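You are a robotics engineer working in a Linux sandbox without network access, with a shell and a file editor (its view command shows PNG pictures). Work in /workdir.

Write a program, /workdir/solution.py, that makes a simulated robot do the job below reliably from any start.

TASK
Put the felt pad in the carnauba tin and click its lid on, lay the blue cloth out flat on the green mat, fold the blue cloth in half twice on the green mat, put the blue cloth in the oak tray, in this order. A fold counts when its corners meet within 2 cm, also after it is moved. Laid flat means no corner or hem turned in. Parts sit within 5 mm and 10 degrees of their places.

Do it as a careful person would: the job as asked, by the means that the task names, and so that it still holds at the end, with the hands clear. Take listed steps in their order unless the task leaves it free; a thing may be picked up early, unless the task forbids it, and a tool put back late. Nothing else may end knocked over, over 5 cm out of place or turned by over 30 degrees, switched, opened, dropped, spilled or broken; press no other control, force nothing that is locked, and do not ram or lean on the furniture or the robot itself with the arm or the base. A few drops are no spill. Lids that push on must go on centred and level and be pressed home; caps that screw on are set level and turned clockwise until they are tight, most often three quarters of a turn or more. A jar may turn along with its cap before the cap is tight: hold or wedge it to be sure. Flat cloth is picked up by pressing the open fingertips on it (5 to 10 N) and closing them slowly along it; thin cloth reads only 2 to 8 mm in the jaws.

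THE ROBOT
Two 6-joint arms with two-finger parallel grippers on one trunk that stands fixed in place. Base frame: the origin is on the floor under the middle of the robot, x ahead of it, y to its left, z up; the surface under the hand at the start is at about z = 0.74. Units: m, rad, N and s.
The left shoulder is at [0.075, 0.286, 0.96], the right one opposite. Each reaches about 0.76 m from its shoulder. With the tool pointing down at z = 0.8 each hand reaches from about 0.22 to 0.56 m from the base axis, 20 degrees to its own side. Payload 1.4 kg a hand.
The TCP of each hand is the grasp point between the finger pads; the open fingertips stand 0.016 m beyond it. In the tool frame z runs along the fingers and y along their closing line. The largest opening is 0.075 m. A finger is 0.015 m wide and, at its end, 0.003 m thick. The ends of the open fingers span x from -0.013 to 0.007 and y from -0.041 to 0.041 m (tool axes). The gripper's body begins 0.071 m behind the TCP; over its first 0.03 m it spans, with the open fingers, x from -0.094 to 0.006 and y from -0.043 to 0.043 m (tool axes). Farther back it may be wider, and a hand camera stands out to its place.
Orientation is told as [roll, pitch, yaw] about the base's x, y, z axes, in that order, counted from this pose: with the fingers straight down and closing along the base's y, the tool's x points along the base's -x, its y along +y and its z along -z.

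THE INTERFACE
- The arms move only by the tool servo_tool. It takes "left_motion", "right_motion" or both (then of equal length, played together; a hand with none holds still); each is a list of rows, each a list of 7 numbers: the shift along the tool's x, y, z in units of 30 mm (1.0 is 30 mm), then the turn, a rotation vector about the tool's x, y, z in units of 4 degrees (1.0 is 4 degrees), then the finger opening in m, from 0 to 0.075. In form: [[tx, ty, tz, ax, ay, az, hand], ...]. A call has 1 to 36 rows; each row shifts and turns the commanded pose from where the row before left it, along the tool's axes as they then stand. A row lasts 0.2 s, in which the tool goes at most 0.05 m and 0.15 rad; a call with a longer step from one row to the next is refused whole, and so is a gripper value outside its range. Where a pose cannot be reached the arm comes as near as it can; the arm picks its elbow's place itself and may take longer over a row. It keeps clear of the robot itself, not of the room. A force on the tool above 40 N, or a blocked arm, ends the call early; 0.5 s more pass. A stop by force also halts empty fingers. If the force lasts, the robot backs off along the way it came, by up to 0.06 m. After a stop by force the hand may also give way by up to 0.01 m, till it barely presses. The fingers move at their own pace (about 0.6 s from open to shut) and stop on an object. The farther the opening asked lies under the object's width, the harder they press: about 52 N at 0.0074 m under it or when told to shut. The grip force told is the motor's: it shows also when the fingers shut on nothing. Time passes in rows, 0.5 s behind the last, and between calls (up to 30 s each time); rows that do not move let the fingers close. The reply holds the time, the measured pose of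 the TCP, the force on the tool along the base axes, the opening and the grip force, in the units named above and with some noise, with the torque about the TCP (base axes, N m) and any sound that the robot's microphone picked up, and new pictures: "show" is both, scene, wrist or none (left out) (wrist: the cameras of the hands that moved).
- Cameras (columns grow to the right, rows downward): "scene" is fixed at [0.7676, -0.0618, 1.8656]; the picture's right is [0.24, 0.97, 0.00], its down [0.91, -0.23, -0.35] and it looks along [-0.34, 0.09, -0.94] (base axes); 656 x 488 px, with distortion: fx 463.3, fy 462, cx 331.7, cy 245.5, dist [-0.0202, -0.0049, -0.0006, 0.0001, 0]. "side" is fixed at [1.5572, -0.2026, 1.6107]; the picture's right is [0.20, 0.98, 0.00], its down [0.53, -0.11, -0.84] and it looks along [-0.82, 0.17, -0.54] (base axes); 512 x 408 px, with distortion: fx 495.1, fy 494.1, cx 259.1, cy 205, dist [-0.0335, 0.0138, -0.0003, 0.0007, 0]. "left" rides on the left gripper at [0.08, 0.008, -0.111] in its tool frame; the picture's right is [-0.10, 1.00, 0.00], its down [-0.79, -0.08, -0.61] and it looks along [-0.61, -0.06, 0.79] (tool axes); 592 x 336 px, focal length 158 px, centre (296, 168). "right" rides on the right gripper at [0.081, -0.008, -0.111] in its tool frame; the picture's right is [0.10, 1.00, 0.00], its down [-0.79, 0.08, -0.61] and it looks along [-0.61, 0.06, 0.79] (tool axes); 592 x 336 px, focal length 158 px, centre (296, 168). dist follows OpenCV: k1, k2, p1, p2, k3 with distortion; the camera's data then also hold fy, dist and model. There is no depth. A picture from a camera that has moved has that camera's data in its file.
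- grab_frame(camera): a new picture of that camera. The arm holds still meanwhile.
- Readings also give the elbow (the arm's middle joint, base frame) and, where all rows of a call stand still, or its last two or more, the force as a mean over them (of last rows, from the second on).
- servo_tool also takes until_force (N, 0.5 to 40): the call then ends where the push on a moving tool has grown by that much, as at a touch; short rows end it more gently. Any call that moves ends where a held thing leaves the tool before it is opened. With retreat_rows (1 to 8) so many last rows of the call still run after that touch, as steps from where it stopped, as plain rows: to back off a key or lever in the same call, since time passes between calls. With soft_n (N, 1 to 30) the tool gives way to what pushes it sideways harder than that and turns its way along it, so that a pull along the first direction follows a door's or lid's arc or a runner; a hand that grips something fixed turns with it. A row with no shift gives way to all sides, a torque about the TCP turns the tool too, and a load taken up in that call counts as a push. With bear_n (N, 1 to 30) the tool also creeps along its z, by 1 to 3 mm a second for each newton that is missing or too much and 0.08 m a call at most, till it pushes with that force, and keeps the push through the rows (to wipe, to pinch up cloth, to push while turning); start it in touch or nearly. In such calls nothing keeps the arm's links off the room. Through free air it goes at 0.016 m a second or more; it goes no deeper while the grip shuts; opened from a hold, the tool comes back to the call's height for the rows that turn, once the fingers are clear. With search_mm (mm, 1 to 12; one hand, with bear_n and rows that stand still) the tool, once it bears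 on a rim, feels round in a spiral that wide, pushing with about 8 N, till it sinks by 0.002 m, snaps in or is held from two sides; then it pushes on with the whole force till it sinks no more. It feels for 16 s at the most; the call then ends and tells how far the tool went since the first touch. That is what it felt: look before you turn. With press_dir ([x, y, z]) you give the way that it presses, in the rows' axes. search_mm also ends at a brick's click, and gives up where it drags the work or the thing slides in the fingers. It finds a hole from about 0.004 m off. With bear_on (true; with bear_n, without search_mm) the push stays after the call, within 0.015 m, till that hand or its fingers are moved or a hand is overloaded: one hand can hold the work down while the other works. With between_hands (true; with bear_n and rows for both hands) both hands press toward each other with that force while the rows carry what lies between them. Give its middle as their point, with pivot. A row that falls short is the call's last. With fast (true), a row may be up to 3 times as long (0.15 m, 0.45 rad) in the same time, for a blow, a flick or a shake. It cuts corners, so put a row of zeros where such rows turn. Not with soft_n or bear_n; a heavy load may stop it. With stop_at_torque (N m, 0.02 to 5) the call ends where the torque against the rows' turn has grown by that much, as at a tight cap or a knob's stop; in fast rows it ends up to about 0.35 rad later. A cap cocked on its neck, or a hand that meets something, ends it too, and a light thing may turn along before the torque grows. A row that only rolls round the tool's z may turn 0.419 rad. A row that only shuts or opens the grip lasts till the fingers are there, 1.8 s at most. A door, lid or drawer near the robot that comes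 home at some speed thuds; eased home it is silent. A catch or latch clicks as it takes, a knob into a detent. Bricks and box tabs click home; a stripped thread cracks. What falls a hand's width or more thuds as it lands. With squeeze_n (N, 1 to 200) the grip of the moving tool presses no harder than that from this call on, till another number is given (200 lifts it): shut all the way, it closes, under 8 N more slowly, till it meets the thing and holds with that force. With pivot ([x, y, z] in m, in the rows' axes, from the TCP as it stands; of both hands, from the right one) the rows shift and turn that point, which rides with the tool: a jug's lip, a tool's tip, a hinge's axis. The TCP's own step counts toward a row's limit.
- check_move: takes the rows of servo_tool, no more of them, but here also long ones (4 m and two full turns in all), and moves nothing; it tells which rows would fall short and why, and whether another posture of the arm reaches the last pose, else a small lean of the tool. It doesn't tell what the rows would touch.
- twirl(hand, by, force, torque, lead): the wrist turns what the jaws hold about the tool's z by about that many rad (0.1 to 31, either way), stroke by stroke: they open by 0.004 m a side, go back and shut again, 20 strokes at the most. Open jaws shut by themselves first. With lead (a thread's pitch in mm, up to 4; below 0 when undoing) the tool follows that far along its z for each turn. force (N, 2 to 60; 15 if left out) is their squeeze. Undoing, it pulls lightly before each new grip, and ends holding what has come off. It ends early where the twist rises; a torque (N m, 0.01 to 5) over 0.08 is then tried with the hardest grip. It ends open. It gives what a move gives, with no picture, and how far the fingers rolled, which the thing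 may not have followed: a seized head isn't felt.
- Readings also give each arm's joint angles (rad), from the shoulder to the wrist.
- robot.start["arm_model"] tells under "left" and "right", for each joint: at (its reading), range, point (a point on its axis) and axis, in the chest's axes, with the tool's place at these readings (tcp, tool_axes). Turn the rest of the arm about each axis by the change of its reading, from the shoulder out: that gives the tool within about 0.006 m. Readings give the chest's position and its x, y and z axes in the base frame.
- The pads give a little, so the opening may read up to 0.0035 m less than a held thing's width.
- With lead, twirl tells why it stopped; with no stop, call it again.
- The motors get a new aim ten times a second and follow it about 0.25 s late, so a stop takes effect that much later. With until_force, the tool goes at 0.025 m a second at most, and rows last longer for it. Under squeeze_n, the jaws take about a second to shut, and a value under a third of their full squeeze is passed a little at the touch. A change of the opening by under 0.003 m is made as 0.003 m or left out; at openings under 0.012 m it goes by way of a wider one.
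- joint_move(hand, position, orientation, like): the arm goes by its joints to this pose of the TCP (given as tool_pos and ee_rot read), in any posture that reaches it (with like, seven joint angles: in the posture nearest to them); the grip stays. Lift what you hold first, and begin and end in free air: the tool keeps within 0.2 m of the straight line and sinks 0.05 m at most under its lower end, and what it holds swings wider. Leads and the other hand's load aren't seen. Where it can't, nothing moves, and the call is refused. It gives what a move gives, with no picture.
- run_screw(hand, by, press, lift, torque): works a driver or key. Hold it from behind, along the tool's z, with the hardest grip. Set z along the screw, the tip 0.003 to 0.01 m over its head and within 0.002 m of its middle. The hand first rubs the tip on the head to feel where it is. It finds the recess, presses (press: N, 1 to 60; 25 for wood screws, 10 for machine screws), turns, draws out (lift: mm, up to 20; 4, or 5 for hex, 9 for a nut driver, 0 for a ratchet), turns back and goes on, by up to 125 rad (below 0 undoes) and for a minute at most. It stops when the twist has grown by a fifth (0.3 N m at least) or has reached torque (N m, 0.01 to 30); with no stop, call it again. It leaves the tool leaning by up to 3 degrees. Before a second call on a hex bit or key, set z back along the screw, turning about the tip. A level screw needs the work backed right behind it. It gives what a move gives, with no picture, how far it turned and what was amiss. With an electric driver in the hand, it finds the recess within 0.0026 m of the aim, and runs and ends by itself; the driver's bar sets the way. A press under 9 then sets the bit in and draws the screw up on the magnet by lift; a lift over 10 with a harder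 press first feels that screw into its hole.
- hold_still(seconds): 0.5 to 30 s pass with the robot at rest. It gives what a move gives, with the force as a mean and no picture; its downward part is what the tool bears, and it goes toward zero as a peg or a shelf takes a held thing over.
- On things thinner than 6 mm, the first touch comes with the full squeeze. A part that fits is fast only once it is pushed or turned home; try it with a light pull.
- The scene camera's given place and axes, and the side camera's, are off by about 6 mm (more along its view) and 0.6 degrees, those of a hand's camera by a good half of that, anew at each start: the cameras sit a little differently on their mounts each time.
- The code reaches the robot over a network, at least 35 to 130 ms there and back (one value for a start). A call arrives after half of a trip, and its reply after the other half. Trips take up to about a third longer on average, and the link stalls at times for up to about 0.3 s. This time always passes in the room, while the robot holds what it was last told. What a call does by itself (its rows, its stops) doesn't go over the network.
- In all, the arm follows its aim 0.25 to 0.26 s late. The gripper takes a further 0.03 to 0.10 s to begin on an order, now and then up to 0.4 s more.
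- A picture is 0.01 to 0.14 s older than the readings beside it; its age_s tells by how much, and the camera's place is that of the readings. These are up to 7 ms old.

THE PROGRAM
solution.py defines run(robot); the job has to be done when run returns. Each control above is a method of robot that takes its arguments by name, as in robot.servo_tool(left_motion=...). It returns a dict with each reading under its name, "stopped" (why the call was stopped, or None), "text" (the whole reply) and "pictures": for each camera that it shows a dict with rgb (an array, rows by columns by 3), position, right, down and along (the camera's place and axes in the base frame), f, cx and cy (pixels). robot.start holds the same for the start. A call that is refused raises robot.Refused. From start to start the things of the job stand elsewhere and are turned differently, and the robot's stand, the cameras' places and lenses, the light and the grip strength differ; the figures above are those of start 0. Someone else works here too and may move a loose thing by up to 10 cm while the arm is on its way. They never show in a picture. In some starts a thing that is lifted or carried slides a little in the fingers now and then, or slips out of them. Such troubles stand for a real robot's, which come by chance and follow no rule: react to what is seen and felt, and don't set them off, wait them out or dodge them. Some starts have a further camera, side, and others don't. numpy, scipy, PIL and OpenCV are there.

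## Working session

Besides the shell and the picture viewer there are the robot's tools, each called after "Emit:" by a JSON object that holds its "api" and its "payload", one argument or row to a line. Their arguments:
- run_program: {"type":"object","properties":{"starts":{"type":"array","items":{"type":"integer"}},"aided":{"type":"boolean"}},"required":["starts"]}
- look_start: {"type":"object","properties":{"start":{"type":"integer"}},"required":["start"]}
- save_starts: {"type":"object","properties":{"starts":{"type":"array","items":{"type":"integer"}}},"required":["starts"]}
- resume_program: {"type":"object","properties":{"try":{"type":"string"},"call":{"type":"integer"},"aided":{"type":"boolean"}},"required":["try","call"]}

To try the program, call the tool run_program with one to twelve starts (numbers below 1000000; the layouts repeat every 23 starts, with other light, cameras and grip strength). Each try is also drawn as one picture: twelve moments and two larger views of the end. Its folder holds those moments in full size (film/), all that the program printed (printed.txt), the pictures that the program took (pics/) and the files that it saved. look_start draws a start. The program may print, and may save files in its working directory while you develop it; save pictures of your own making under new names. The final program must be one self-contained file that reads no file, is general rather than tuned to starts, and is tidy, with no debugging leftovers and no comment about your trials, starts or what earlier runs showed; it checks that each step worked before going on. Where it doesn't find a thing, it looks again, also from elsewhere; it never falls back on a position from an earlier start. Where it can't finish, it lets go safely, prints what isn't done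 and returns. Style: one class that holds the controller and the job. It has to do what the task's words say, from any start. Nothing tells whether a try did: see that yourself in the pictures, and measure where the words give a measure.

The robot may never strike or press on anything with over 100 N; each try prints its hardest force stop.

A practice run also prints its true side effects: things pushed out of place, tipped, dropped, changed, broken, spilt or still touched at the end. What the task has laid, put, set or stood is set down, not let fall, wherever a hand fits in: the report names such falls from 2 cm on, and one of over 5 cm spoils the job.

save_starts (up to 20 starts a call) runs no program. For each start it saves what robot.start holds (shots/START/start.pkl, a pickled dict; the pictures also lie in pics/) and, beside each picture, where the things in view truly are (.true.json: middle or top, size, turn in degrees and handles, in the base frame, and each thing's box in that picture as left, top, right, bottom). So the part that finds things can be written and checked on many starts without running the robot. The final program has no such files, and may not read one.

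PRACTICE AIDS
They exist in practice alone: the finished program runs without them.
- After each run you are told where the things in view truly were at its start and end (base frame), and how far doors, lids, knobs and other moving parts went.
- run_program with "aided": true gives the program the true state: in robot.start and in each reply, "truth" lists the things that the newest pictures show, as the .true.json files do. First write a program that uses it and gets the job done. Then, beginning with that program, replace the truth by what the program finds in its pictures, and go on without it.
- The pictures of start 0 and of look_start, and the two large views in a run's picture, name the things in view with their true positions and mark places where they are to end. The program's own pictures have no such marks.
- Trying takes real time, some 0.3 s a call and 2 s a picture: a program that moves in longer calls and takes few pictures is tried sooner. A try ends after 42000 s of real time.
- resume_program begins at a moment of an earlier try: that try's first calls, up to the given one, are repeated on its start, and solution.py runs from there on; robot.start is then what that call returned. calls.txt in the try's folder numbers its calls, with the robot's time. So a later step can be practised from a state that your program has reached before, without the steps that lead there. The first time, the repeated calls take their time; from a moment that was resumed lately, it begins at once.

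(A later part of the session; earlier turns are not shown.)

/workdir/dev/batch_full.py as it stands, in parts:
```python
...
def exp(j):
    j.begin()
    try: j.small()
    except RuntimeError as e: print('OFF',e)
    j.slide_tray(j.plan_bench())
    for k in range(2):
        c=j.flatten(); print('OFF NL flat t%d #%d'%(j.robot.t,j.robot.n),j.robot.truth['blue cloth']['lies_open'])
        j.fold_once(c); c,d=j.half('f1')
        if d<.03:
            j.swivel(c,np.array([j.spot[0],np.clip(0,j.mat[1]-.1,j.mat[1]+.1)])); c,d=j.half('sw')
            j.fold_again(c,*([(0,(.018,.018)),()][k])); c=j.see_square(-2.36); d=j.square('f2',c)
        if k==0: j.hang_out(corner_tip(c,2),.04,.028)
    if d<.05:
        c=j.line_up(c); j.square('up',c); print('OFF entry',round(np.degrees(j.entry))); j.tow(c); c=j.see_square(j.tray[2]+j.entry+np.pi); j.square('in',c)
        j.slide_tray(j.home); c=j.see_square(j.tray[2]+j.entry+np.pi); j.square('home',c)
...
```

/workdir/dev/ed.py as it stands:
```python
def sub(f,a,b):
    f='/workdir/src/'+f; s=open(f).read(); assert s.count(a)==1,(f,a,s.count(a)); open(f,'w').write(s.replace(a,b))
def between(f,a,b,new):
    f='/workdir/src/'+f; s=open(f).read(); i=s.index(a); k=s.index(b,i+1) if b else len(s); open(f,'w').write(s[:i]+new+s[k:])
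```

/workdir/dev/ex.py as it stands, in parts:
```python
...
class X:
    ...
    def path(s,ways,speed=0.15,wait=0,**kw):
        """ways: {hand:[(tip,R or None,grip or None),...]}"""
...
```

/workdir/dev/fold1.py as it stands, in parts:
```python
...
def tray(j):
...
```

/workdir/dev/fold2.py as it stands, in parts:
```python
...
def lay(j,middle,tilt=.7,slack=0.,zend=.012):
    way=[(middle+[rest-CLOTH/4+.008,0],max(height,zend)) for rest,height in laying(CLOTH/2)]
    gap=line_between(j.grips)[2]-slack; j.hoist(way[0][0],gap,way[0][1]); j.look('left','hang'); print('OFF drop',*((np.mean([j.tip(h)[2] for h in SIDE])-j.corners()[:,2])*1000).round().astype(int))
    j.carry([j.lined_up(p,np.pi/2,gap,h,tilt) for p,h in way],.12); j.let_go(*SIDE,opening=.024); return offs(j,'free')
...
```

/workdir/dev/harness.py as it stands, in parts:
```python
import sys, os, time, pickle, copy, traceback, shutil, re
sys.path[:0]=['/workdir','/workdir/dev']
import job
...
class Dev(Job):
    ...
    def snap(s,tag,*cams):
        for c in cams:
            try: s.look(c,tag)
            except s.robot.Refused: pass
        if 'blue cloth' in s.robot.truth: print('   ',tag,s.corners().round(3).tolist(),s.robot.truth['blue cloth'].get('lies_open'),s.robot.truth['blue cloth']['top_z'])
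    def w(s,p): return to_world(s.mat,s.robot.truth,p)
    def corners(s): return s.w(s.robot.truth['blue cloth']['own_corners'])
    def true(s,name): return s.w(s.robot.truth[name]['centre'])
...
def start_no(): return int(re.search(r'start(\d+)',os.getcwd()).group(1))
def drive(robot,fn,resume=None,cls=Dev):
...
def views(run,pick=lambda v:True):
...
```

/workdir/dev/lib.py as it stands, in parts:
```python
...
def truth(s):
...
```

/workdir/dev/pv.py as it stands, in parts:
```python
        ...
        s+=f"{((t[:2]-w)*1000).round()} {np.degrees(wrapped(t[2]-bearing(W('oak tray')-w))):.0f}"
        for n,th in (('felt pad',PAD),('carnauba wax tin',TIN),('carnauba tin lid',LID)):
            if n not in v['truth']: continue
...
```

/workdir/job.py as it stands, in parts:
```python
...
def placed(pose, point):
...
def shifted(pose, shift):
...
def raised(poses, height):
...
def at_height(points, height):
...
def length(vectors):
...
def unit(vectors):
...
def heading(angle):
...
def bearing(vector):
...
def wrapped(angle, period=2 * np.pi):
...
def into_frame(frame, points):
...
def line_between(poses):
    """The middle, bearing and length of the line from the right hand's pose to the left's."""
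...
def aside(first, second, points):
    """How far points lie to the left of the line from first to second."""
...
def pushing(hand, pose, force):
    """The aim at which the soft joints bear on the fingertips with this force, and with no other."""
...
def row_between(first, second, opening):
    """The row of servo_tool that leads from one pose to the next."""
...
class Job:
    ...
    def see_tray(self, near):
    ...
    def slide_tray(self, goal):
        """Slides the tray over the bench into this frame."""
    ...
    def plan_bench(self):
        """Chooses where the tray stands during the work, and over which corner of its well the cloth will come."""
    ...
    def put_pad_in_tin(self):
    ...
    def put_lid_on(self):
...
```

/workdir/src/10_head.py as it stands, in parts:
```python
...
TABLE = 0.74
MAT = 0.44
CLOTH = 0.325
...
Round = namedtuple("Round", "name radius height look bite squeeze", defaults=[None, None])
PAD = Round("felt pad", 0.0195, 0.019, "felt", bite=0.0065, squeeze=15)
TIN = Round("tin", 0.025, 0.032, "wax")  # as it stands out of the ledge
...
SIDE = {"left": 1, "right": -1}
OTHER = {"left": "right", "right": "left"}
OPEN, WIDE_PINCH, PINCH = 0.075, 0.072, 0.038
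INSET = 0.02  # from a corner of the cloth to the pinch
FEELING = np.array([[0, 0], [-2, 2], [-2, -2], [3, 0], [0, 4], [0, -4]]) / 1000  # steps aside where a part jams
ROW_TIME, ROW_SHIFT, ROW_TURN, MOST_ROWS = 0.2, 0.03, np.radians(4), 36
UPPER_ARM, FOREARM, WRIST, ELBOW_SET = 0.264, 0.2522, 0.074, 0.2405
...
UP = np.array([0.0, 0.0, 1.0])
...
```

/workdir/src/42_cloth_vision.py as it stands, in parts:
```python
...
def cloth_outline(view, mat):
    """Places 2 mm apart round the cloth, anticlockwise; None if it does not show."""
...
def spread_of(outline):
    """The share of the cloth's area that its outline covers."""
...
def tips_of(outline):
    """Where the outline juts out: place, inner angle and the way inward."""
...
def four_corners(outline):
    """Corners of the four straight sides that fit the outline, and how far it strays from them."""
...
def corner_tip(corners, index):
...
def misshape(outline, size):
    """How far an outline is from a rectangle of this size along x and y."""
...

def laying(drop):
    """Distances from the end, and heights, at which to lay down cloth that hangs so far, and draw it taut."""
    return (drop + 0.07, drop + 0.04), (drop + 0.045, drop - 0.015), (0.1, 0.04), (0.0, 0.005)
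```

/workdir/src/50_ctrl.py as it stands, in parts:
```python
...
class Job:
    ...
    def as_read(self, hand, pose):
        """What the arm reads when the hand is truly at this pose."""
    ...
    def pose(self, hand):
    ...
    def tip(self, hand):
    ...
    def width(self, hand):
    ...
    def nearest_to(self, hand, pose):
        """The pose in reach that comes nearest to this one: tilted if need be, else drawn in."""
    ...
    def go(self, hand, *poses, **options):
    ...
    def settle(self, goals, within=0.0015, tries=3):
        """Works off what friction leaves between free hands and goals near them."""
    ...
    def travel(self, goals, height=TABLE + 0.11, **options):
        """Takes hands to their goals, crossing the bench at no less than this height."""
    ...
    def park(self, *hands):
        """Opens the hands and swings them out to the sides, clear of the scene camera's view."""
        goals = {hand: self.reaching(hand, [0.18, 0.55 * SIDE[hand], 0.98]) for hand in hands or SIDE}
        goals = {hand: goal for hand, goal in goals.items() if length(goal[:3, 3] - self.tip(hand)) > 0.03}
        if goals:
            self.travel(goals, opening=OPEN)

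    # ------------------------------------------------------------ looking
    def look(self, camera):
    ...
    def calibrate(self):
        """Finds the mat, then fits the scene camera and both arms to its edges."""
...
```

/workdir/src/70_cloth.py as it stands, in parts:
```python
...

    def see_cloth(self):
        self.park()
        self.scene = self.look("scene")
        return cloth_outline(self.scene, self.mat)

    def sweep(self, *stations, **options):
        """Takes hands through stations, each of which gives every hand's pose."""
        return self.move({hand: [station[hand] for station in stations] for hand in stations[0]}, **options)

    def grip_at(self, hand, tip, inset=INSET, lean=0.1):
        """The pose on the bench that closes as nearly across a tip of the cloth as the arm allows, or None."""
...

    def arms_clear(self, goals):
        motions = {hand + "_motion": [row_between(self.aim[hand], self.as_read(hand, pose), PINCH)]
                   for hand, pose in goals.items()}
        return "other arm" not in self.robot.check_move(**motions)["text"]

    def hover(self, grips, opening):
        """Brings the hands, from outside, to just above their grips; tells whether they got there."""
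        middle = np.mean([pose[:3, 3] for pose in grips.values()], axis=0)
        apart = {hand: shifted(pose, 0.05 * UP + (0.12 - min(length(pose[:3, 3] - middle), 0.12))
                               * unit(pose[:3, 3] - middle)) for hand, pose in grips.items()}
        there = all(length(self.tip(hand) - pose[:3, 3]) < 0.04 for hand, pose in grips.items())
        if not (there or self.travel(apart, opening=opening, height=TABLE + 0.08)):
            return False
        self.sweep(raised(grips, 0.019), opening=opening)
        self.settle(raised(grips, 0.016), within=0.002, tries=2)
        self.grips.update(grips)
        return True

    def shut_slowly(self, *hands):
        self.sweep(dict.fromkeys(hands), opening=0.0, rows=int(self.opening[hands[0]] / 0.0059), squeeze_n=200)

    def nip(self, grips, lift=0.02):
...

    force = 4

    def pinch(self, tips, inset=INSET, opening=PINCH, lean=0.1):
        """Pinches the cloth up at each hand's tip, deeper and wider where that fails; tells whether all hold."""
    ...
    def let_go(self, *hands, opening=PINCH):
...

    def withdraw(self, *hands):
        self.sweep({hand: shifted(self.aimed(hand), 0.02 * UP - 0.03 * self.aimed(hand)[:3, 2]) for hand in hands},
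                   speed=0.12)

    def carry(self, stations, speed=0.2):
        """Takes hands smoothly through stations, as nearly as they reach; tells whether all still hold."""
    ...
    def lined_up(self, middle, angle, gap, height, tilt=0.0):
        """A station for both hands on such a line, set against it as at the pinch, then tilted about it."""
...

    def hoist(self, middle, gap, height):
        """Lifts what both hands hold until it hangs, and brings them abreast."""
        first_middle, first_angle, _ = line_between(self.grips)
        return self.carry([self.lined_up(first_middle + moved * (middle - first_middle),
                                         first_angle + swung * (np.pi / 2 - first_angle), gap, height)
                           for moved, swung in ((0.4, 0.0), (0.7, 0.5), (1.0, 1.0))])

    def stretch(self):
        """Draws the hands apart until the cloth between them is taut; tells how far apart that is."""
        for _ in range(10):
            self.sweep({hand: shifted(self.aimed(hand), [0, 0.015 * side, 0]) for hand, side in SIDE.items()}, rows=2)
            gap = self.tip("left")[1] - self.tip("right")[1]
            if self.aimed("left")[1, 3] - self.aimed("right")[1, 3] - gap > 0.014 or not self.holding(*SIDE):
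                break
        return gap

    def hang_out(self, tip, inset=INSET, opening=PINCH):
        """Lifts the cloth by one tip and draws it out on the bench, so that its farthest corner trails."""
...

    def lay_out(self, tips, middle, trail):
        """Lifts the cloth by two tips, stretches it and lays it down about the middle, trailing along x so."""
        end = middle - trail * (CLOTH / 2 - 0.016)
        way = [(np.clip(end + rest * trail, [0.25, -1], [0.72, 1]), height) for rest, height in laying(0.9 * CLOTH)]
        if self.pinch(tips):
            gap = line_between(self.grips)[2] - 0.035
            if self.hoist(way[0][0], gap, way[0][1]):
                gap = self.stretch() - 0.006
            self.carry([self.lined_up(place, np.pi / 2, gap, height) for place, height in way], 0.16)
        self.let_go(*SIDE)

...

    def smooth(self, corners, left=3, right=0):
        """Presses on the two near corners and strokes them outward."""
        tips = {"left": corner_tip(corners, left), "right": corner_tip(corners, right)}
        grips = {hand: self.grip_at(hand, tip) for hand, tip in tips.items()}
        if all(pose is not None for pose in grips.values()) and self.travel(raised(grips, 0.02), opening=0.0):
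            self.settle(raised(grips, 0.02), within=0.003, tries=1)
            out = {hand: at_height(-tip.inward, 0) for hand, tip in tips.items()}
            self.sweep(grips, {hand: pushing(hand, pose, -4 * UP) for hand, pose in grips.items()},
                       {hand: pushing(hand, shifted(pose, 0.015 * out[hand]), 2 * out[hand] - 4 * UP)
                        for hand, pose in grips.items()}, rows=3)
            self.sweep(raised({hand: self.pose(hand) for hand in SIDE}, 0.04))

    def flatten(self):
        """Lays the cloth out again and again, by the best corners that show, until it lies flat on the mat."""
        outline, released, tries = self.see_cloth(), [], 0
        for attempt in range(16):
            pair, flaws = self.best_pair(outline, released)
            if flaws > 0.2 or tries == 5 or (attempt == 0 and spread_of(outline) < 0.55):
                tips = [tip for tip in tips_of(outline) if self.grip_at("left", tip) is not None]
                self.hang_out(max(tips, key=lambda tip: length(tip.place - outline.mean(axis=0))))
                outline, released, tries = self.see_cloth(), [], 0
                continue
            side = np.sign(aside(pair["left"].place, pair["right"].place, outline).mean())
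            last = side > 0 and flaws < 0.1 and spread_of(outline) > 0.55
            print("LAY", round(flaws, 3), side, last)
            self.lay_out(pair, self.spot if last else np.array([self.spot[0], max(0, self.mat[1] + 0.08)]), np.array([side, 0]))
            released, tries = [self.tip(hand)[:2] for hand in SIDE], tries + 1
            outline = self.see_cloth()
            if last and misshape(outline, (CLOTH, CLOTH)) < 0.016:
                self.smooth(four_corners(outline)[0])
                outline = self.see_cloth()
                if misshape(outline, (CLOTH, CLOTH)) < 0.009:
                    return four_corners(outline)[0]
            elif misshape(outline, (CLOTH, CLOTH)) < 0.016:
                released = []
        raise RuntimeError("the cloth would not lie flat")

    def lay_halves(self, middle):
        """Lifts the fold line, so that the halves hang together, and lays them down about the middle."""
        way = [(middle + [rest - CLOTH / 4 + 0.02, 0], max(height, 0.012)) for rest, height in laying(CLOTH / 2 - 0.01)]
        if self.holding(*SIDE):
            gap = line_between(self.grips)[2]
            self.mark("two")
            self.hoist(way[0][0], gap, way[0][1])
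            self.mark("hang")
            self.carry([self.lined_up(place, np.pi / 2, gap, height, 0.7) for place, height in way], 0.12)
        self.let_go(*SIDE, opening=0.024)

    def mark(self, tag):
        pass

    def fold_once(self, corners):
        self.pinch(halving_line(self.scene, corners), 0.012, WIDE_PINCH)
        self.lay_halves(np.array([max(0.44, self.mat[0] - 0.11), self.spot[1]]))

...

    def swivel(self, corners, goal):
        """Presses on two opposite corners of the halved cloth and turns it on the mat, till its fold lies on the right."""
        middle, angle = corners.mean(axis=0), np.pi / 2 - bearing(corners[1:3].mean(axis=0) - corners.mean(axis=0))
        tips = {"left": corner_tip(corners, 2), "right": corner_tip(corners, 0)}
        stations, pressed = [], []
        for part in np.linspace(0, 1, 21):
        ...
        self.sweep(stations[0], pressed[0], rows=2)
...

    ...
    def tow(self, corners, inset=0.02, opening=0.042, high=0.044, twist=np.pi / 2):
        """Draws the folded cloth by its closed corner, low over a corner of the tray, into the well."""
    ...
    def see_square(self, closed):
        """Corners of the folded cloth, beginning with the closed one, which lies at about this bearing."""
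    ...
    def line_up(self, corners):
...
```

View /workdir/view/m.png

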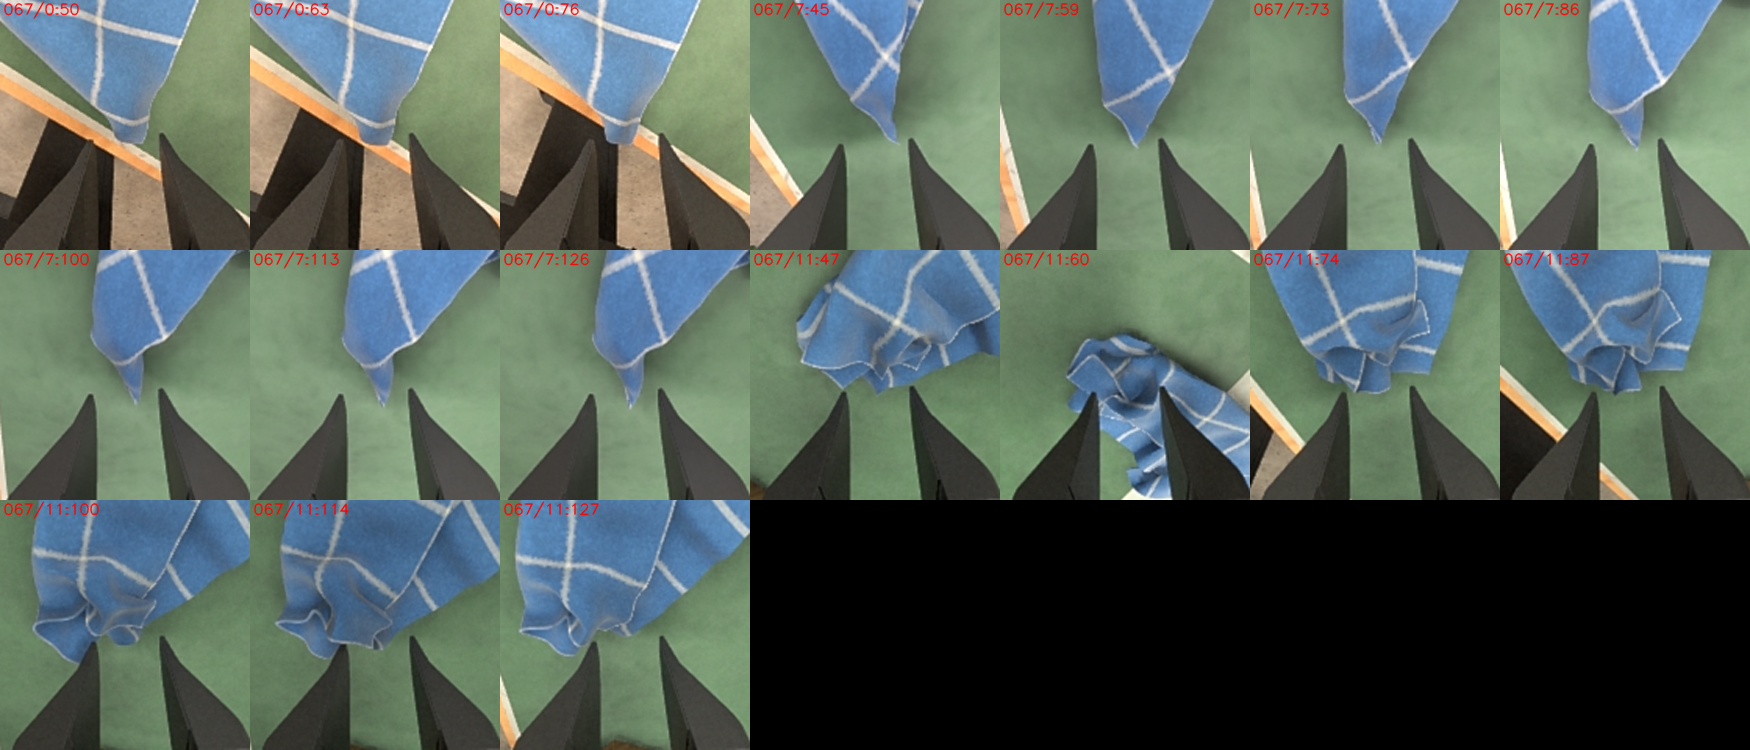

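```bash
cd /workdir; cp -r src src_old_067; cd dev; python3 - <<'E'
from ed import *
f='70_cloth.py'
between(f,'    def see_cloth','    def sweep','''    def see_cloth(self):
        for _ in range(3):
            self.park()
            self.scene = self.look("scene")
            outline = cloth_outline(self.scene, self.mat)
            if outline is not None:
                return outline
        raise RuntimeError("the blue cloth was not found")

''')
between(f,'    def arms_clear','    def hover','''    def arms_clear(self, *stations):
        motions = {}
        for hand in SIDE:
            poses = [self.aim[hand]] + [self.as_read(hand, self.nearest_to(hand, each[hand])) for each in stations]
            motions[hand + "_motion"] = [row_between(*step, PINCH) for step in zip(poses, poses[1:])]
        return "other arm" not in self.robot.check_move(**motions)["text"]

''')
sub(f,'/ 0.0059), squeeze_n=200)','/ 0.0059),\n                   squeeze_n=self.squeeze)')
sub(f,'    force = 4\n','    force, squeeze, spreading = 5, 8, True\n')
sub(f,'    def withdraw','''    def set_down(self, opening=PINCH):
        """Lowers both hands onto the bench, and opens the fingers along it to spread the pinch out again."""
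        down = {}
        for hand in SIDE:
            x, y, height = self.tip(hand)
            ahead = max(x, self.mat[0] - MAT / 2 + min(height - TABLE, 0.2) - 0.03)
            down[hand] = self.nearest_to(hand, placed(self.pose(hand), [ahead, y, TABLE + 0.003]))
            if height > TABLE + 0.03:
                self.go(hand, shifted(down[hand], (height - TABLE) * UP), shifted(down[hand], 0.01 * UP), speed=0.12)
        if self.spreading:
            self.sweep({hand: pushing(hand, pose, -2 * UP) for hand, pose in down.items()}, rows=2)
            self.sweep(dict.fromkeys(SIDE), opening=opening, rows=5)
            self.sweep(raised(down, 0.02), rows=2)
        self.let_go(*SIDE, opening=opening)

    def withdraw''')
between(f,'    def hoist','    def stretch','''    def hoisting(self, middle, gap, height):
        """Stations that lift what both hands hold until it hangs, and bring them abreast."""
        first_middle, first_angle, _ = line_between(self.grips)
        return [self.lined_up(first_middle + moved * (middle - first_middle),
                              first_angle + swung * wrapped(np.pi / 2 - first_angle), gap, height)
                for moved, swung in ((0.4, 0.3), (0.7, 0.7), (1.0, 1.0))]

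    def over_bench(self, place):
        return np.clip(place, [max(0.26, self.mat[0] - MAT / 2), -1], [0.72, 1])

''')
between(f,'    def lay_out','    def smooth','''    def laying(self, middle, trail):
        """Places and heights through which to lay hanging cloth down about the middle, trailing along x so."""
        return [(self.over_bench(middle + [trail * ahead, 0]), height) for ahead, height in LAYING]

    def lay_out(self, tips, way):
        """Lifts the cloth by two tips, stretches it and lays it down along the way."""
        if self.pinch(tips):
            gap = max(line_between(self.grips)[2] - 0.035, 0.16)
            if self.carry(self.hoisting(way[0][0], gap, way[0][1])):
                gap = self.stretch() - 0.006
            self.carry([self.lined_up(place, np.pi / 2, gap, height) for place, height in way], 0.16)
        self.set_down()

    def pairs_of(self, outline, released):
        """Pairs of tips, one for each hand, with how unlike neighbouring corners they are; the likeliest first."""
        pairs = []
        for left, right in permutations(tips_of(outline), 2):
            hem, bulge = left.place - right.place, aside(left.place, right.place, outline)
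            again = sum(length(tip.place - place) < 0.06 for tip in (left, right) for place in released)
            if abs(bearing(hem) - np.pi / 2) < 1.6 and 0.18 < length(hem) < 1.12 * CLOTH:
                flaws = (abs(length(hem) - CLOTH) + min(bulge.max(), -bulge.min()) + 0.01 * (bulge.mean() < 0)
                         + 0.04 * (abs(left.angle - np.pi / 2) + abs(right.angle - np.pi / 2)) + 0.02 * again ** 3)
                pairs.append((flaws, {"left": left, "right": right}, np.sign(bulge.mean())))
        return sorted(pairs, key=lambda pair: pair[0])

    def plan_lay(self, outline, released):
        """The best tips that both hands can lay the cloth out by, the way, and whether it may then lie flat."""
        for flaws, tips, trail in self.pairs_of(outline, released):
            self.grips = {hand: self.grip_at(hand, tip) for hand, tip in tips.items()}
            if flaws < 0.19 and all(pose is not None for pose in self.grips.values()):
                last = trail > 0 and flaws < 0.1 and spread_of(outline) > 0.55
                way = self.laying(self.spot if last else np.array([self.spot[0], max(0, self.mat[1] + 0.08)]), trail)
                gap = max(line_between(self.grips)[2] - 0.035, 0.16) - 0.01
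                if self.arms_clear(raised(self.grips, 0.02), *self.hoisting(way[0][0], gap, way[0][1]),
                                   self.lined_up(way[-1][0], np.pi / 2, gap, 0.02)):
                    print("LAY", round(flaws, 3), trail, last)
                    return tips, way, last
        return None

''')
between(f,'    def flatten','    def mark','''    def flatten(self):
        """Lays the cloth out again and again, by the best corners that show, until it lies flat on the mat."""
        outline, released, tries = self.see_cloth(), [], 0
        for attempt in range(self.attempts):
            plan = self.plan_lay(outline, released) if tries < 6 and (attempt or spread_of(outline) > 0.55) else None
            if plan is None:
                tips = [tip for tip in tips_of(outline) if self.grip_at("left", tip) is not None]
                self.hang_out(max(tips, key=lambda tip: length(tip.place - outline.mean(axis=0))
                                  - sum(0.1 * (length(tip.place - place) < 0.06) for place in released)))
                released, tries = [self.tip("left")[:2]], 0
                outline = self.see_cloth()
                continue
            tips, way, last = plan
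            self.lay_out(tips, way)
            released, tries = [self.tip(hand)[:2] for hand in SIDE], tries + 1
            outline = self.see_cloth()
            self.laid(outline, last)
            if last and 0.009 < misshape(outline, (CLOTH, CLOTH)) < 0.016:
                self.smooth(four_corners(outline)[0])
                outline = self.see_cloth()
                self.laid(outline, 2)
            if last and misshape(outline, (CLOTH, CLOTH)) <= 0.009:
                return four_corners(outline)[0]
            if not last and misshape(outline, (CLOTH, CLOTH)) < 0.016:
                released = []
        raise RuntimeError("the cloth would not lie flat")

    attempts = 12

    def double_over(self, corners, inset=INSET, opening=PINCH, lean=0.1):
        """Lifts the near corners, drapes the far half of the cloth on the mat and lays the near half back on it."""
        tips = {"left": corner_tip(corners, 3), "right": corner_tip(corners, 0)}
        hem = np.array([max(0.39, self.mat[0] - 0.16), self.spot[1]])
        if self.pinch(tips, inset, opening, lean):
            gap = line_between(self.grips)[2] - 0.004
            self.mark("two")
            way = [(self.over_bench(hem + [ahead, 0]), height) for ahead, height in DRAPING]
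            self.carry(self.hoisting(way[0][0], gap, way[0][1]))
            self.mark("hang")
            stations = [self.lined_up(place, np.pi / 2, gap, height) for place, height in way]
            if self.carry(stations, 0.12):
                goals = {hand: placed(stations[-1][hand], at_height(corner + inset * heading(-SIDE[hand] * np.pi / 4), TABLE + 0.01))
                         for hand, corner in self.see_hem().items()}
                self.carry([{hand: shifted(goal, [0.025, 0, 0.025]) for hand, goal in goals.items()}, goals], 0.08)
                self.settle(goals, within=0.002, tries=2)
                self.mark("laid")
        self.set_down()

''')
between(f,'    def fold_once','    def swivel','')
between('42_cloth_vision.py','def laying',None,'')
sub('10_head.py','ROW_TIME, ROW','''LAYING = (0.275, 0.33), (0.175, 0.278), (-0.055, 0.045), (-0.147, 0.007)  # the hands ahead of the cloth's middle; height
DRAPING = (-0.1, 0.33), (0.0, 0.28), (0.2, 0.11), (0.165, 0.135), (0.085, 0.09)  # ahead of the lower hem; height
ROW_TIME, ROW''')
sub('50_ctrl.py','''        if goals:
            self.travel(goals, opening=OPEN)
''','''        if goals and not self.travel(goals, opening=OPEN):
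            for hand, goal in 2 * list(goals.items()):
                self.go(hand, shifted(self.pose(hand), 0.08 * unit(self.tip(hand) - self.tip(OTHER[hand])) * [1, 1, 0]))
                self.travel({hand: goal}, opening=OPEN)
''')
E
cd ..; ./build.sh; cat > dev/full.py <<'E'
from harness import *
def run_no(): return int(os.path.basename(os.getcwd())[:3])
def S(x): return str((np.asarray(x)*1000).round().astype(int).tolist()).replace(' ','')
class Lab(Dev):
    def mark(s,tag):
        s.look('right',tag)
        if tag in('two','laid'): s.look('left',tag)
        if tag=='two': print('OFF w',*['%.1f'%(s.width(h)*1000) for h in SIDE])
        if tag=='hang': print('OFF drop',S(np.sort(np.mean([s.tip(h)[2] for h in SIDE])-s.corners()[:,2])))
        if tag=='laid': t=s.corners(); D=length(t[:,None]-t); print('OFF laid',S(D[D<.12].max()))
        if tag=='towed': t=s.corners(); print('OFF w%.1f %.0f'%(s.width('right')*1000,length(t[:,None]-t).max()*1000))
    def see_hem(s):
        for h in SIDE: s.look(h,'hem')
        t=s.corners(); t=t[np.argsort(t[:,2])][:2,:2]; t=t[np.argsort(-t[:,1])]
        if s.tip('left')[1]-s.tip('right')[1]<.2: m=t.mean(0); t=np.array([m+[0,.16],m])
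        print('OFF hem',S(t[:,0]-s.tip('right')[0])); return dict(zip(SIDE,t))
    def laid(s,o,last):
        m=misshape(o,(CLOTH,CLOTH)); c=at_height(four_corners(o)[0],TABLE+.002)
        print('OFF','alS'[int(last)]+S(m)+(S(length(c[:,None]-s.corners()).min(1)) if m<.04 else ''))
    def half(s,tag):
        o=s.see_cloth(); s.views[-1]['tag']=tag; t=s.corners(); D=length(t[:,None]-t)
        pr=sorted([(a,b) if t[a,2]>t[b,2] else (b,a) for a in range(4) for b in range(a) if D[a,b]<.12],key=lambda p:-t[p[0],1])
        print('OFF',tag,'#%d'%s.robot.n,S([t[a]-t[b] for a,b in pr])); return four_corners(o)[0],(max(D[a,b] for a,b in pr) if len(pr)==2 else 1)
    def square(s,tag,c):
        s.views[-1]['tag']=tag; t=s.corners(); t=t[np.argsort(t[:,2])]; f=np.r_[t.mean(0)[:2],bearing(c[2]-c[0])-np.pi/4]; d=length(t[:,None]-t).max()
        print('OFF',tag,'#%d'%s.robot.n,S(np.c_[into_frame(f,t),t[:,2]-t[0,2]]),'=%.0f'%(d*1000)); return d
    def begin(s):
        s.calibrate(); s.spot=np.clip([.44,0],s.mat[:2]-.035,s.mat[:2]+.03); s.see_tray(s.mat[:2]-[0,.33]); s.home=s.tray
    def small(s):
        s.put_pad_in_tin(); print('OFF pad t%d'%s.robot.t,S(s.true('felt pad')-s.true('carnauba wax tin')))
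        s.put_lid_on(); print('OFF t%d'%s.robot.t,S(s.true('carnauba tin lid')-s.true('carnauba wax tin')))
E
cat > solution.py <<'E'
import sys; sys.path.insert(0,'/workdir/dev')
from full import *
ST=[0,1,2,4,6,7,11,12,16,21,3,5]
def exp(j):
    i=ST.index(start_no()); j.squeeze,j.spreading=[(8,True),(8,False),(200,True),(8,True)][i%4]; print('OFF',j.squeeze,j.spreading)
    j.begin(); j.slide_tray(j.plan_bench())
    c=j.flatten(); print('OFF NL flat t%d #%d'%(j.robot.t,j.robot.n),j.robot.truth['blue cloth']['lies_open'])
    j.double_over(c); c,d=j.half('f1')
    if d<.035:
        j.swivel(c,np.array([j.spot[0],np.clip(0,j.mat[1]-.1,j.mat[1]+.1)])); c,d=j.half('sw'); P=[(.022,.07),(.03,.052)][i//4%2]; print('OFF',P)
        j.double_over(c,*P,.45); c=j.see_square(-2.36); d=j.square('f2',c)
        if d<.06:
            c=j.line_up(c); j.tow(c,.026,.072,.044,0); c=j.see_square(j.tray[2]+j.entry+np.pi); j.square('in',c)
def run(robot): drive(robot,exp,cls=Lab)
E
```

```text
(no output)
```

Emit:
{"api": "run_program", "payload": {
  "starts": [0,1,2,4,6,7,11,12,16,21,3,5],
  "aided": true
}}

```text
start 0: the program ran to its end; ended at 579 s after 249 calls; force stops 0; side effects: none; picture: runs/068_start0/film.png
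truly, at the start (base frame, m): felt pad middle [0.379, -0.412, 0.757], turned 95.0 degrees; carnauba tin lid middle [0.506, -0.334, 0.765], turned 5.0 degrees; blue cloth middle [0.497, 0.381, 0.759], its own corners [[0.464, 0.439, 0.741], [0.408, 0.352, 0.753], [0.602, 0.358, 0.741], [0.563, 0.501, 0.741]], 25% lying open; green mat top [0.47, 0.02, 0.74], turned -90.0 degrees; oak tray top [0.355, -0.394, 0.748], turned 95.0 degrees; oak tray middle [0.397, -0.39, 0.756], turned 95.0 degrees; carnauba wax tin middle [0.515, -0.429, 0.769], turned 95.0 degrees
truly, at the end (base frame, m): felt pad middle [0.379, -0.412, 0.757], turned 95.0 degrees; carnauba tin lid middle [0.506, -0.334, 0.765], turned 5.0 degrees; blue cloth middle [0.709, -0.005, 0.755], its own corners [[0.734, 0.033, 0.742], [0.752, 0.151, 0.741], [0.662, -0.05, 0.762], [0.65, -0.069, 0.741]], 24% lying open; green mat top [0.47, 0.02, 0.74], turned -90.0 degrees; oak tray top [0.355, -0.394, 0.748], turned 95.0 degrees; oak tray middle [0.397, -0.39, 0.756], turned 95.0 degrees; carnauba wax tin middle [0.515, -0.429, 0.769], turned 95.0 degrees
EXC ValueError('max() iterable argument is empty') real 1525 cpu 13

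start 1: the program ran to its end; ended at 350 s after 161 calls; force stops 0; side effects: none; picture: runs/068_start1/film.png
truly, at the start (base frame, m): felt pad middle [0.47, -0.484, 0.757], turned -41.0 degrees; carnauba tin lid middle [0.431, -0.628, 0.765], turned -131.0 degrees; blue cloth middle [0.507, 0.168, 0.761], its own corners [[0.46, 0.208, 0.741], [0.419, 0.128, 0.759], [0.609, 0.141, 0.741], [0.541, 0.289, 0.741]], 24% lying open; green mat top [0.52, -0.13, 0.74], turned -90.0 degrees; oak tray top [0.499, -0.48, 0.748], turned -41.0 degrees; carnauba wax tin middle [0.359, -0.566, 0.769], turned -41.0 degrees; oak tray middle [0.472, -0.512, 0.756], turned -41.0 degrees
truly, at the end (base frame, m): felt pad middle [0.47, -0.484, 0.757], turned -41.0 degrees; carnauba tin lid middle [0.431, -0.628, 0.765], turned -131.0 degrees; blue cloth middle [0.517, -0.393, 0.768], its own corners [[0.508, -0.559, 0.754], [0.518, -0.341, 0.746], [0.611, -0.458, 0.766], [0.615, -0.464, 0.756]], 28% lying open; green mat top [0.52, -0.13, 0.74], turned -90.0 degrees; oak tray top [0.499, -0.48, 0.748], turned -41.0 degrees; carnauba wax tin middle [0.359, -0.566, 0.769], turned -41.0 degrees; oak tray middle [0.472, -0.512, 0.756], turned -41.0 degrees
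 real 911 cpu 5

start 2: the program ran to its end; ended at 694 s after 330 calls; force stops 0; side effects: none; picture: runs/068_start2/film.png
truly, at the start (base frame, m): felt pad middle [0.4, -0.487, 0.757], turned -152.0 degrees; carnauba tin lid middle [0.28, -0.398, 0.765], turned 118.0 degrees; blue cloth middle [0.446, 0.201, 0.76], its own corners [[0.408, 0.254, 0.741], [0.347, 0.184, 0.757], [0.532, 0.161, 0.741], [0.526, 0.308, 0.741]], 24% lying open; green mat top [0.42, -0.18, 0.74], turned -90.0 degrees; oak tray top [0.392, -0.515, 0.748], turned -152.0 degrees; carnauba wax tin middle [0.364, -0.354, 0.769], turned -152.0 degrees; oak tray middle [0.373, -0.478, 0.756], turned -152.0 degrees
truly, at the end (base frame, m): felt pad middle [0.397, -0.544, 0.757], turned -151.0 degrees; carnauba tin lid middle [0.275, -0.459, 0.765], turned 119.0 degrees; blue cloth middle [0.472, -0.158, 0.749], its own corners [[0.361, -0.21, 0.742], [0.437, -0.262, 0.751], [0.407, -0.23, 0.758], [0.412, -0.23, 0.741]], 29% lying open; green mat top [0.42, -0.18, 0.74], turned -90.0 degrees; oak tray top [0.39, -0.573, 0.748], turned -151.0 degrees; oak tray middle [0.37, -0.537, 0.756], turned -151.0 degrees; carnauba wax tin middle [0.358, -0.412, 0.769], turned -151.0 degrees
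 real 1818 cpu 10

start 4: the program ran to its end; ended at 388 s after 191 calls; force stops 0; side effects: none; picture: runs/068_start4/film.png
truly, at the start (base frame, m): felt pad middle [0.512, -0.299, 0.757], turned 146.0 degrees; carnauba tin lid middle [0.533, -0.151, 0.765], turned 56.0 degrees; blue cloth middle [0.575, 0.292, 0.76], its own corners [[0.563, 0.361, 0.741], [0.483, 0.311, 0.752], [0.651, 0.264, 0.742], [0.685, 0.324, 0.741]], 22% lying open; green mat top [0.52, -0.03, 0.74], turned -90.0 degrees; oak tray top [0.484, -0.306, 0.748], turned 146.0 degrees; oak tray middle [0.507, -0.271, 0.756], turned 146.0 degrees
truly, at the end (base frame, m): felt pad middle [0.511, -0.426, 0.757], turned 147.0 degrees; carnauba tin lid middle [0.529, -0.278, 0.765], turned 57.0 degrees; blue cloth middle [0.436, 0.02, 0.749], its own corners [[0.296, -0.012, 0.745], [0.394, -0.11, 0.745], [0.351, -0.059, 0.743], [0.487, 0.152, 0.741]], 35% lying open; green mat top [0.52, -0.03, 0.74], turned -90.0 degrees; oak tray top [0.483, -0.434, 0.748], turned 147.0 degrees; oak tray middle [0.505, -0.398, 0.756], turned 147.0 degrees
 real 1043 cpu 7

start 6: the program ran to its end; ended at 605 s after 274 calls; force stops 0; side effects: none; picture: runs/068_start6/film.png
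truly, at the start (base frame, m): felt pad middle [0.442, -0.314, 0.757], turned 86.0 degrees; carnauba tin lid middle [0.579, -0.257, 0.765], turned -4.0 degrees; blue cloth middle [0.55, 0.362, 0.76], its own corners [[0.511, 0.409, 0.741], [0.453, 0.322, 0.748], [0.643, 0.351, 0.741], [0.58, 0.49, 0.741]], 23% lying open; green mat top [0.47, 0.02, 0.74], turned -90.0 degrees; oak tray top [0.421, -0.293, 0.748], turned 86.0 degrees; oak tray middle [0.463, -0.295, 0.756], turned 86.0 degrees; carnauba wax tin middle [0.574, -0.352, 0.769], turned 86.0 degrees
truly, at the end (base frame, m): felt pad middle [0.403, -0.356, 0.757], turned 88.0 degrees; carnauba tin lid middle [0.54, -0.296, 0.765], turned -2.0 degrees; blue cloth middle [0.442, -0.01, 0.742], its own corners [[0.274, 0.141, 0.745], [0.308, -0.176, 0.741], [0.609, -0.168, 0.748], [0.561, 0.148, 0.741]], 95% lying open; green mat top [0.47, 0.02, 0.74], turned -90.0 degrees; oak tray top [0.382, -0.335, 0.748], turned 88.0 degrees; oak tray middle [0.424, -0.336, 0.756], turned 88.0 degrees; carnauba wax tin middle [0.536, -0.391, 0.769], turned 88.0 degrees
EXC RuntimeError('the cloth would not lie flat') real 1465 cpu 9

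start 7: the program ran to its end; ended at 424 s after 196 calls; force stops 0; side effects: none; picture: runs/068_start7/film.png
truly, at the start (base frame, m): felt pad middle [0.443, -0.473, 0.757], turned 91.0 degrees; carnauba tin lid middle [0.576, -0.406, 0.765], turned 1.0 degrees; blue cloth middle [0.496, 0.241, 0.758], its own corners [[0.444, 0.27, 0.741], [0.416, 0.173, 0.75], [0.589, 0.243, 0.743], [0.544, 0.37, 0.741]], 26% lying open; green mat top [0.47, -0.08, 0.74], turned -90.0 degrees; oak tray top [0.421, -0.454, 0.748], turned 91.0 degrees; oak tray middle [0.463, -0.453, 0.756], turned 91.0 degrees; carnauba wax tin middle [0.578, -0.501, 0.769], turned 91.0 degrees
truly, at the end (base frame, m): felt pad middle [0.413, -0.477, 0.757], turned 90.0 degrees; carnauba tin lid middle [0.547, -0.411, 0.765], turned 0.0 degrees; blue cloth middle [0.45, -0.067, 0.752], its own corners [[0.34, -0.159, 0.744], [0.381, -0.087, 0.741], [0.381, -0.124, 0.765], [0.382, -0.113, 0.75]], 27% lying open; green mat top [0.47, -0.08, 0.74], turned -90.0 degrees; oak tray top [0.391, -0.457, 0.748], turned 90.0 degrees; oak tray middle [0.433, -0.457, 0.756], turned 90.0 degrees; carnauba wax tin middle [0.547, -0.506, 0.769], turned 90.0 degrees
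 real 1134 cpu 7

start 11: the program ran to its end; ended at 272 s after 152 calls; force stops 0; side effects: none; picture: runs/068_start11/film.png
truly, at the start (base frame, m): felt pad middle [0.442, -0.253, 0.757], turned 67.0 degrees; carnauba tin lid middle [0.59, -0.246, 0.765], turned -23.0 degrees; blue cloth middle [0.518, 0.39, 0.757], its own corners [[0.458, 0.41, 0.741], [0.441, 0.318, 0.75], [0.608, 0.396, 0.741], [0.552, 0.52, 0.745]], 24% lying open; green mat top [0.47, 0.02, 0.74], turned -90.0 degrees; oak tray top [0.429, -0.226, 0.748], turned 67.0 degrees; oak tray middle [0.468, -0.242, 0.756], turned 67.0 degrees; carnauba wax tin middle [0.553, -0.333, 0.769], turned 67.0 degrees
truly, at the end (base frame, m): felt pad middle [0.478, -0.377, 0.757], turned 68.0 degrees; carnauba tin lid middle [0.626, -0.367, 0.765], turned -22.0 degrees; blue cloth middle [0.439, -0.019, 0.746], its own corners [[0.323, -0.085, 0.742], [0.395, -0.125, 0.745], [0.384, -0.089, 0.759], [0.378, -0.092, 0.744]], 31% lying open; green mat top [0.47, 0.02, 0.74], turned -90.0 degrees; oak tray top [0.465, -0.35, 0.748], turned 68.0 degrees
 real 720 cpu 6

start 12: the program ran to its end; ended at 625 s after 307 calls; force stops 0; side effects: none; picture: runs/068_start12/film.png
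truly, at the start (base frame, m): felt pad middle [0.382, -0.345, 0.757], turned 147.0 degrees; carnauba tin lid middle [0.4, -0.197, 0.765], turned 57.0 degrees; blue cloth middle [0.4, 0.231, 0.76], its own corners [[0.376, 0.287, 0.741], [0.306, 0.224, 0.741], [0.427, 0.244, 0.786], [0.46, 0.341, 0.741]], 21% lying open; green mat top [0.42, -0.08, 0.74], turned -90.0 degrees; oak tray top [0.353, -0.352, 0.748], turned 147.0 degrees; oak tray middle [0.376, -0.317, 0.756], turned 147.0 degrees; carnauba wax tin middle [0.48, -0.248, 0.769], turned 147.0 degrees
truly, at the end (base frame, m): felt pad middle [0.457, -0.47, 0.757], turned 149.0 degrees; carnauba tin lid middle [0.469, -0.321, 0.765], turned 59.0 degrees; blue cloth middle [0.456, 0.01, 0.744], its own corners [[0.359, -0.146, 0.741], [0.303, 0.165, 0.741], [0.606, 0.176, 0.75], [0.609, -0.135, 0.741]], 90% lying open; green mat top [0.42, -0.08, 0.74], turned -90.0 degrees; oak tray top [0.429, -0.478, 0.748], turned 149.0 degrees; oak tray middle [0.45, -0.442, 0.756], turned 149.0 degrees
EXC RuntimeError('the cloth would not lie flat') real 1313 cpu 9

start 16: the program ran to its end; ended at 621 s after 287 calls; force stops 0; side effects: none; picture: runs/068_start16/film.png
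truly, at the start (base frame, m): felt pad middle [0.563, -0.334, 0.757], turned -63.0 degrees; carnauba tin lid middle [0.472, -0.453, 0.765], turned -153.0 degrees; blue cloth middle [0.628, 0.244, 0.757], its own corners [[0.571, 0.268, 0.741], [0.553, 0.182, 0.758], [0.742, 0.267, 0.741], [0.665, 0.367, 0.741]], 27% lying open; green mat top [0.57, -0.13, 0.74], turned -90.0 degrees; oak tray top [0.591, -0.342, 0.748], turned -63.0 degrees; carnauba wax tin middle [0.43, -0.368, 0.769], turned -63.0 degrees; oak tray middle [0.554, -0.361, 0.756], turned -63.0 degrees
truly, at the end (base frame, m): felt pad middle [0.544, -0.447, 0.757], turned -62.0 degrees; carnauba tin lid middle [0.457, -0.567, 0.765], turned -152.0 degrees; blue cloth middle [0.455, -0.081, 0.753], its own corners [[0.392, -0.121, 0.765], [0.369, -0.102, 0.742], [0.339, -0.093, 0.755], [0.369, -0.126, 0.753]], 22% lying open; green mat top [0.57, -0.13, 0.74], turned -90.0 degrees; oak tray top [0.573, -0.454, 0.748], turned -62.0 degrees; carnauba wax tin middle [0.412, -0.484, 0.769], turned -62.0 degrees; oak tray middle [0.536, -0.474, 0.756], turned -62.0 degrees
 real 1549 cpu 11

start 21: the program ran to its end; ended at 357 s after 170 calls; force stops 0; side effects: none; picture: runs/068_start21/film.png
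truly, at the start (base frame, m): felt pad middle [0.504, -0.333, 0.757], turned -21.0 degrees; carnauba tin lid middle [0.517, -0.482, 0.765], turned -111.0 degrees; blue cloth middle [0.523, 0.199, 0.757], its own corners [[0.497, 0.255, 0.741], [0.431, 0.195, 0.761], [0.625, 0.15, 0.743], [0.619, 0.284, 0.741]], 26% lying open; green mat top [0.52, -0.08, 0.74], turned -90.0 degrees; oak tray top [0.531, -0.32, 0.748], turned -21.0 degrees; carnauba wax tin middle [0.428, -0.448, 0.769], turned -21.0 degrees; oak tray middle [0.516, -0.359, 0.756], turned -21.0 degrees
truly, at the end (base frame, m): felt pad middle [0.506, -0.411, 0.757], turned -26.0 degrees; carnauba tin lid middle [0.52, -0.556, 0.765], turned -110.0 degrees; blue cloth middle [0.502, -0.343, 0.77], its own corners [[0.469, -0.274, 0.741], [0.603, -0.388, 0.749], [0.59, -0.437, 0.761], [0.566, -0.472, 0.749]], 26% lying open; green mat top [0.52, -0.08, 0.74], turned -90.0 degrees; oak tray top [0.532, -0.394, 0.748], turned -20.0 degrees; carnauba wax tin middle [0.431, -0.522, 0.769], turned -20.0 degrees; oak tray middle [0.518, -0.433, 0.756], turned -20.0 degrees
 real 906 cpu 7

start 3: the program ran to its end; ended at 475 s after 238 calls; force stops 0; side effects: none; picture: runs/068_start3/film.png
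truly, at the start (base frame, m): felt pad middle [0.401, -0.523, 0.757], turned -14.0 degrees; carnauba tin lid middle [0.433, -0.668, 0.765], turned -104.0 degrees; blue cloth middle [0.461, 0.138, 0.758], its own corners [[0.41, 0.177, 0.741], [0.369, 0.083, 0.746], [0.565, 0.102, 0.741], [0.507, 0.263, 0.741]], 27% lying open; green mat top [0.42, -0.18, 0.74], turned -90.0 degrees; oak tray top [0.426, -0.506, 0.748], turned -14.0 degrees; carnauba wax tin middle [0.34, -0.646, 0.769], turned -14.0 degrees; oak tray middle [0.416, -0.547, 0.756], turned -14.0 degrees
truly, at the end (base frame, m): felt pad middle [0.483, -0.524, 0.757], turned -14.0 degrees; carnauba tin lid middle [0.512, -0.67, 0.765], turned -105.0 degrees; blue cloth middle [0.489, -0.453, 0.764], its own corners [[0.423, -0.371, 0.75], [0.551, -0.599, 0.75], [0.556, -0.542, 0.761], [0.582, -0.477, 0.752]], 31% lying open; green mat top [0.42, -0.18, 0.74], turned -90.0 degrees; oak tray top [0.508, -0.508, 0.748], turned -14.0 degrees; carnauba wax tin middle [0.421, -0.646, 0.769], turned -14.0 degrees; oak tray middle [0.498, -0.548, 0.756], turned -14.0 degrees
 real 1202 cpu 7

start 5: the program ran to its end; ended at 407 s after 177 calls; force stops 0; side effects: none; picture: runs/068_start5/film.png
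truly, at the start (base frame, m): felt pad middle [0.456, -0.479, 0.757], turned -21.0 degrees; carnauba tin lid middle [0.469, -0.628, 0.765], turned -111.0 degrees; blue cloth middle [0.556, 0.204, 0.76], its own corners [[0.527, 0.264, 0.741], [0.475, 0.183, 0.753], [0.625, 0.195, 0.741], [0.6, 0.32, 0.741]], 22% lying open; green mat top [0.52, -0.13, 0.74], turned -90.0 degrees; oak tray top [0.483, -0.466, 0.748], turned -21.0 degrees; carnauba wax tin middle [0.38, -0.594, 0.769], turned -21.0 degrees; oak tray middle [0.468, -0.505, 0.756], turned -21.0 degrees
truly, at the end (base frame, m): felt pad middle [0.497, -0.479, 0.757], turned -21.0 degrees; carnauba tin lid middle [0.51, -0.627, 0.765], turned -111.0 degrees; blue cloth middle [0.469, 0.002, 0.751], its own corners [[0.32, -0.059, 0.744], [0.48, -0.169, 0.747], [0.471, 0.055, 0.762], [0.511, 0.071, 0.741]], 32% lying open; green mat top [0.52, -0.13, 0.74], turned -90.0 degrees; oak tray top [0.523, -0.465, 0.748], turned -21.0 degrees; carnauba wax tin middle [0.421, -0.593, 0.769], turned -21.0 degrees; oak tray middle [0.508, -0.504, 0.756], turned -21.0 degrees
 real 1172 cpu 6
```

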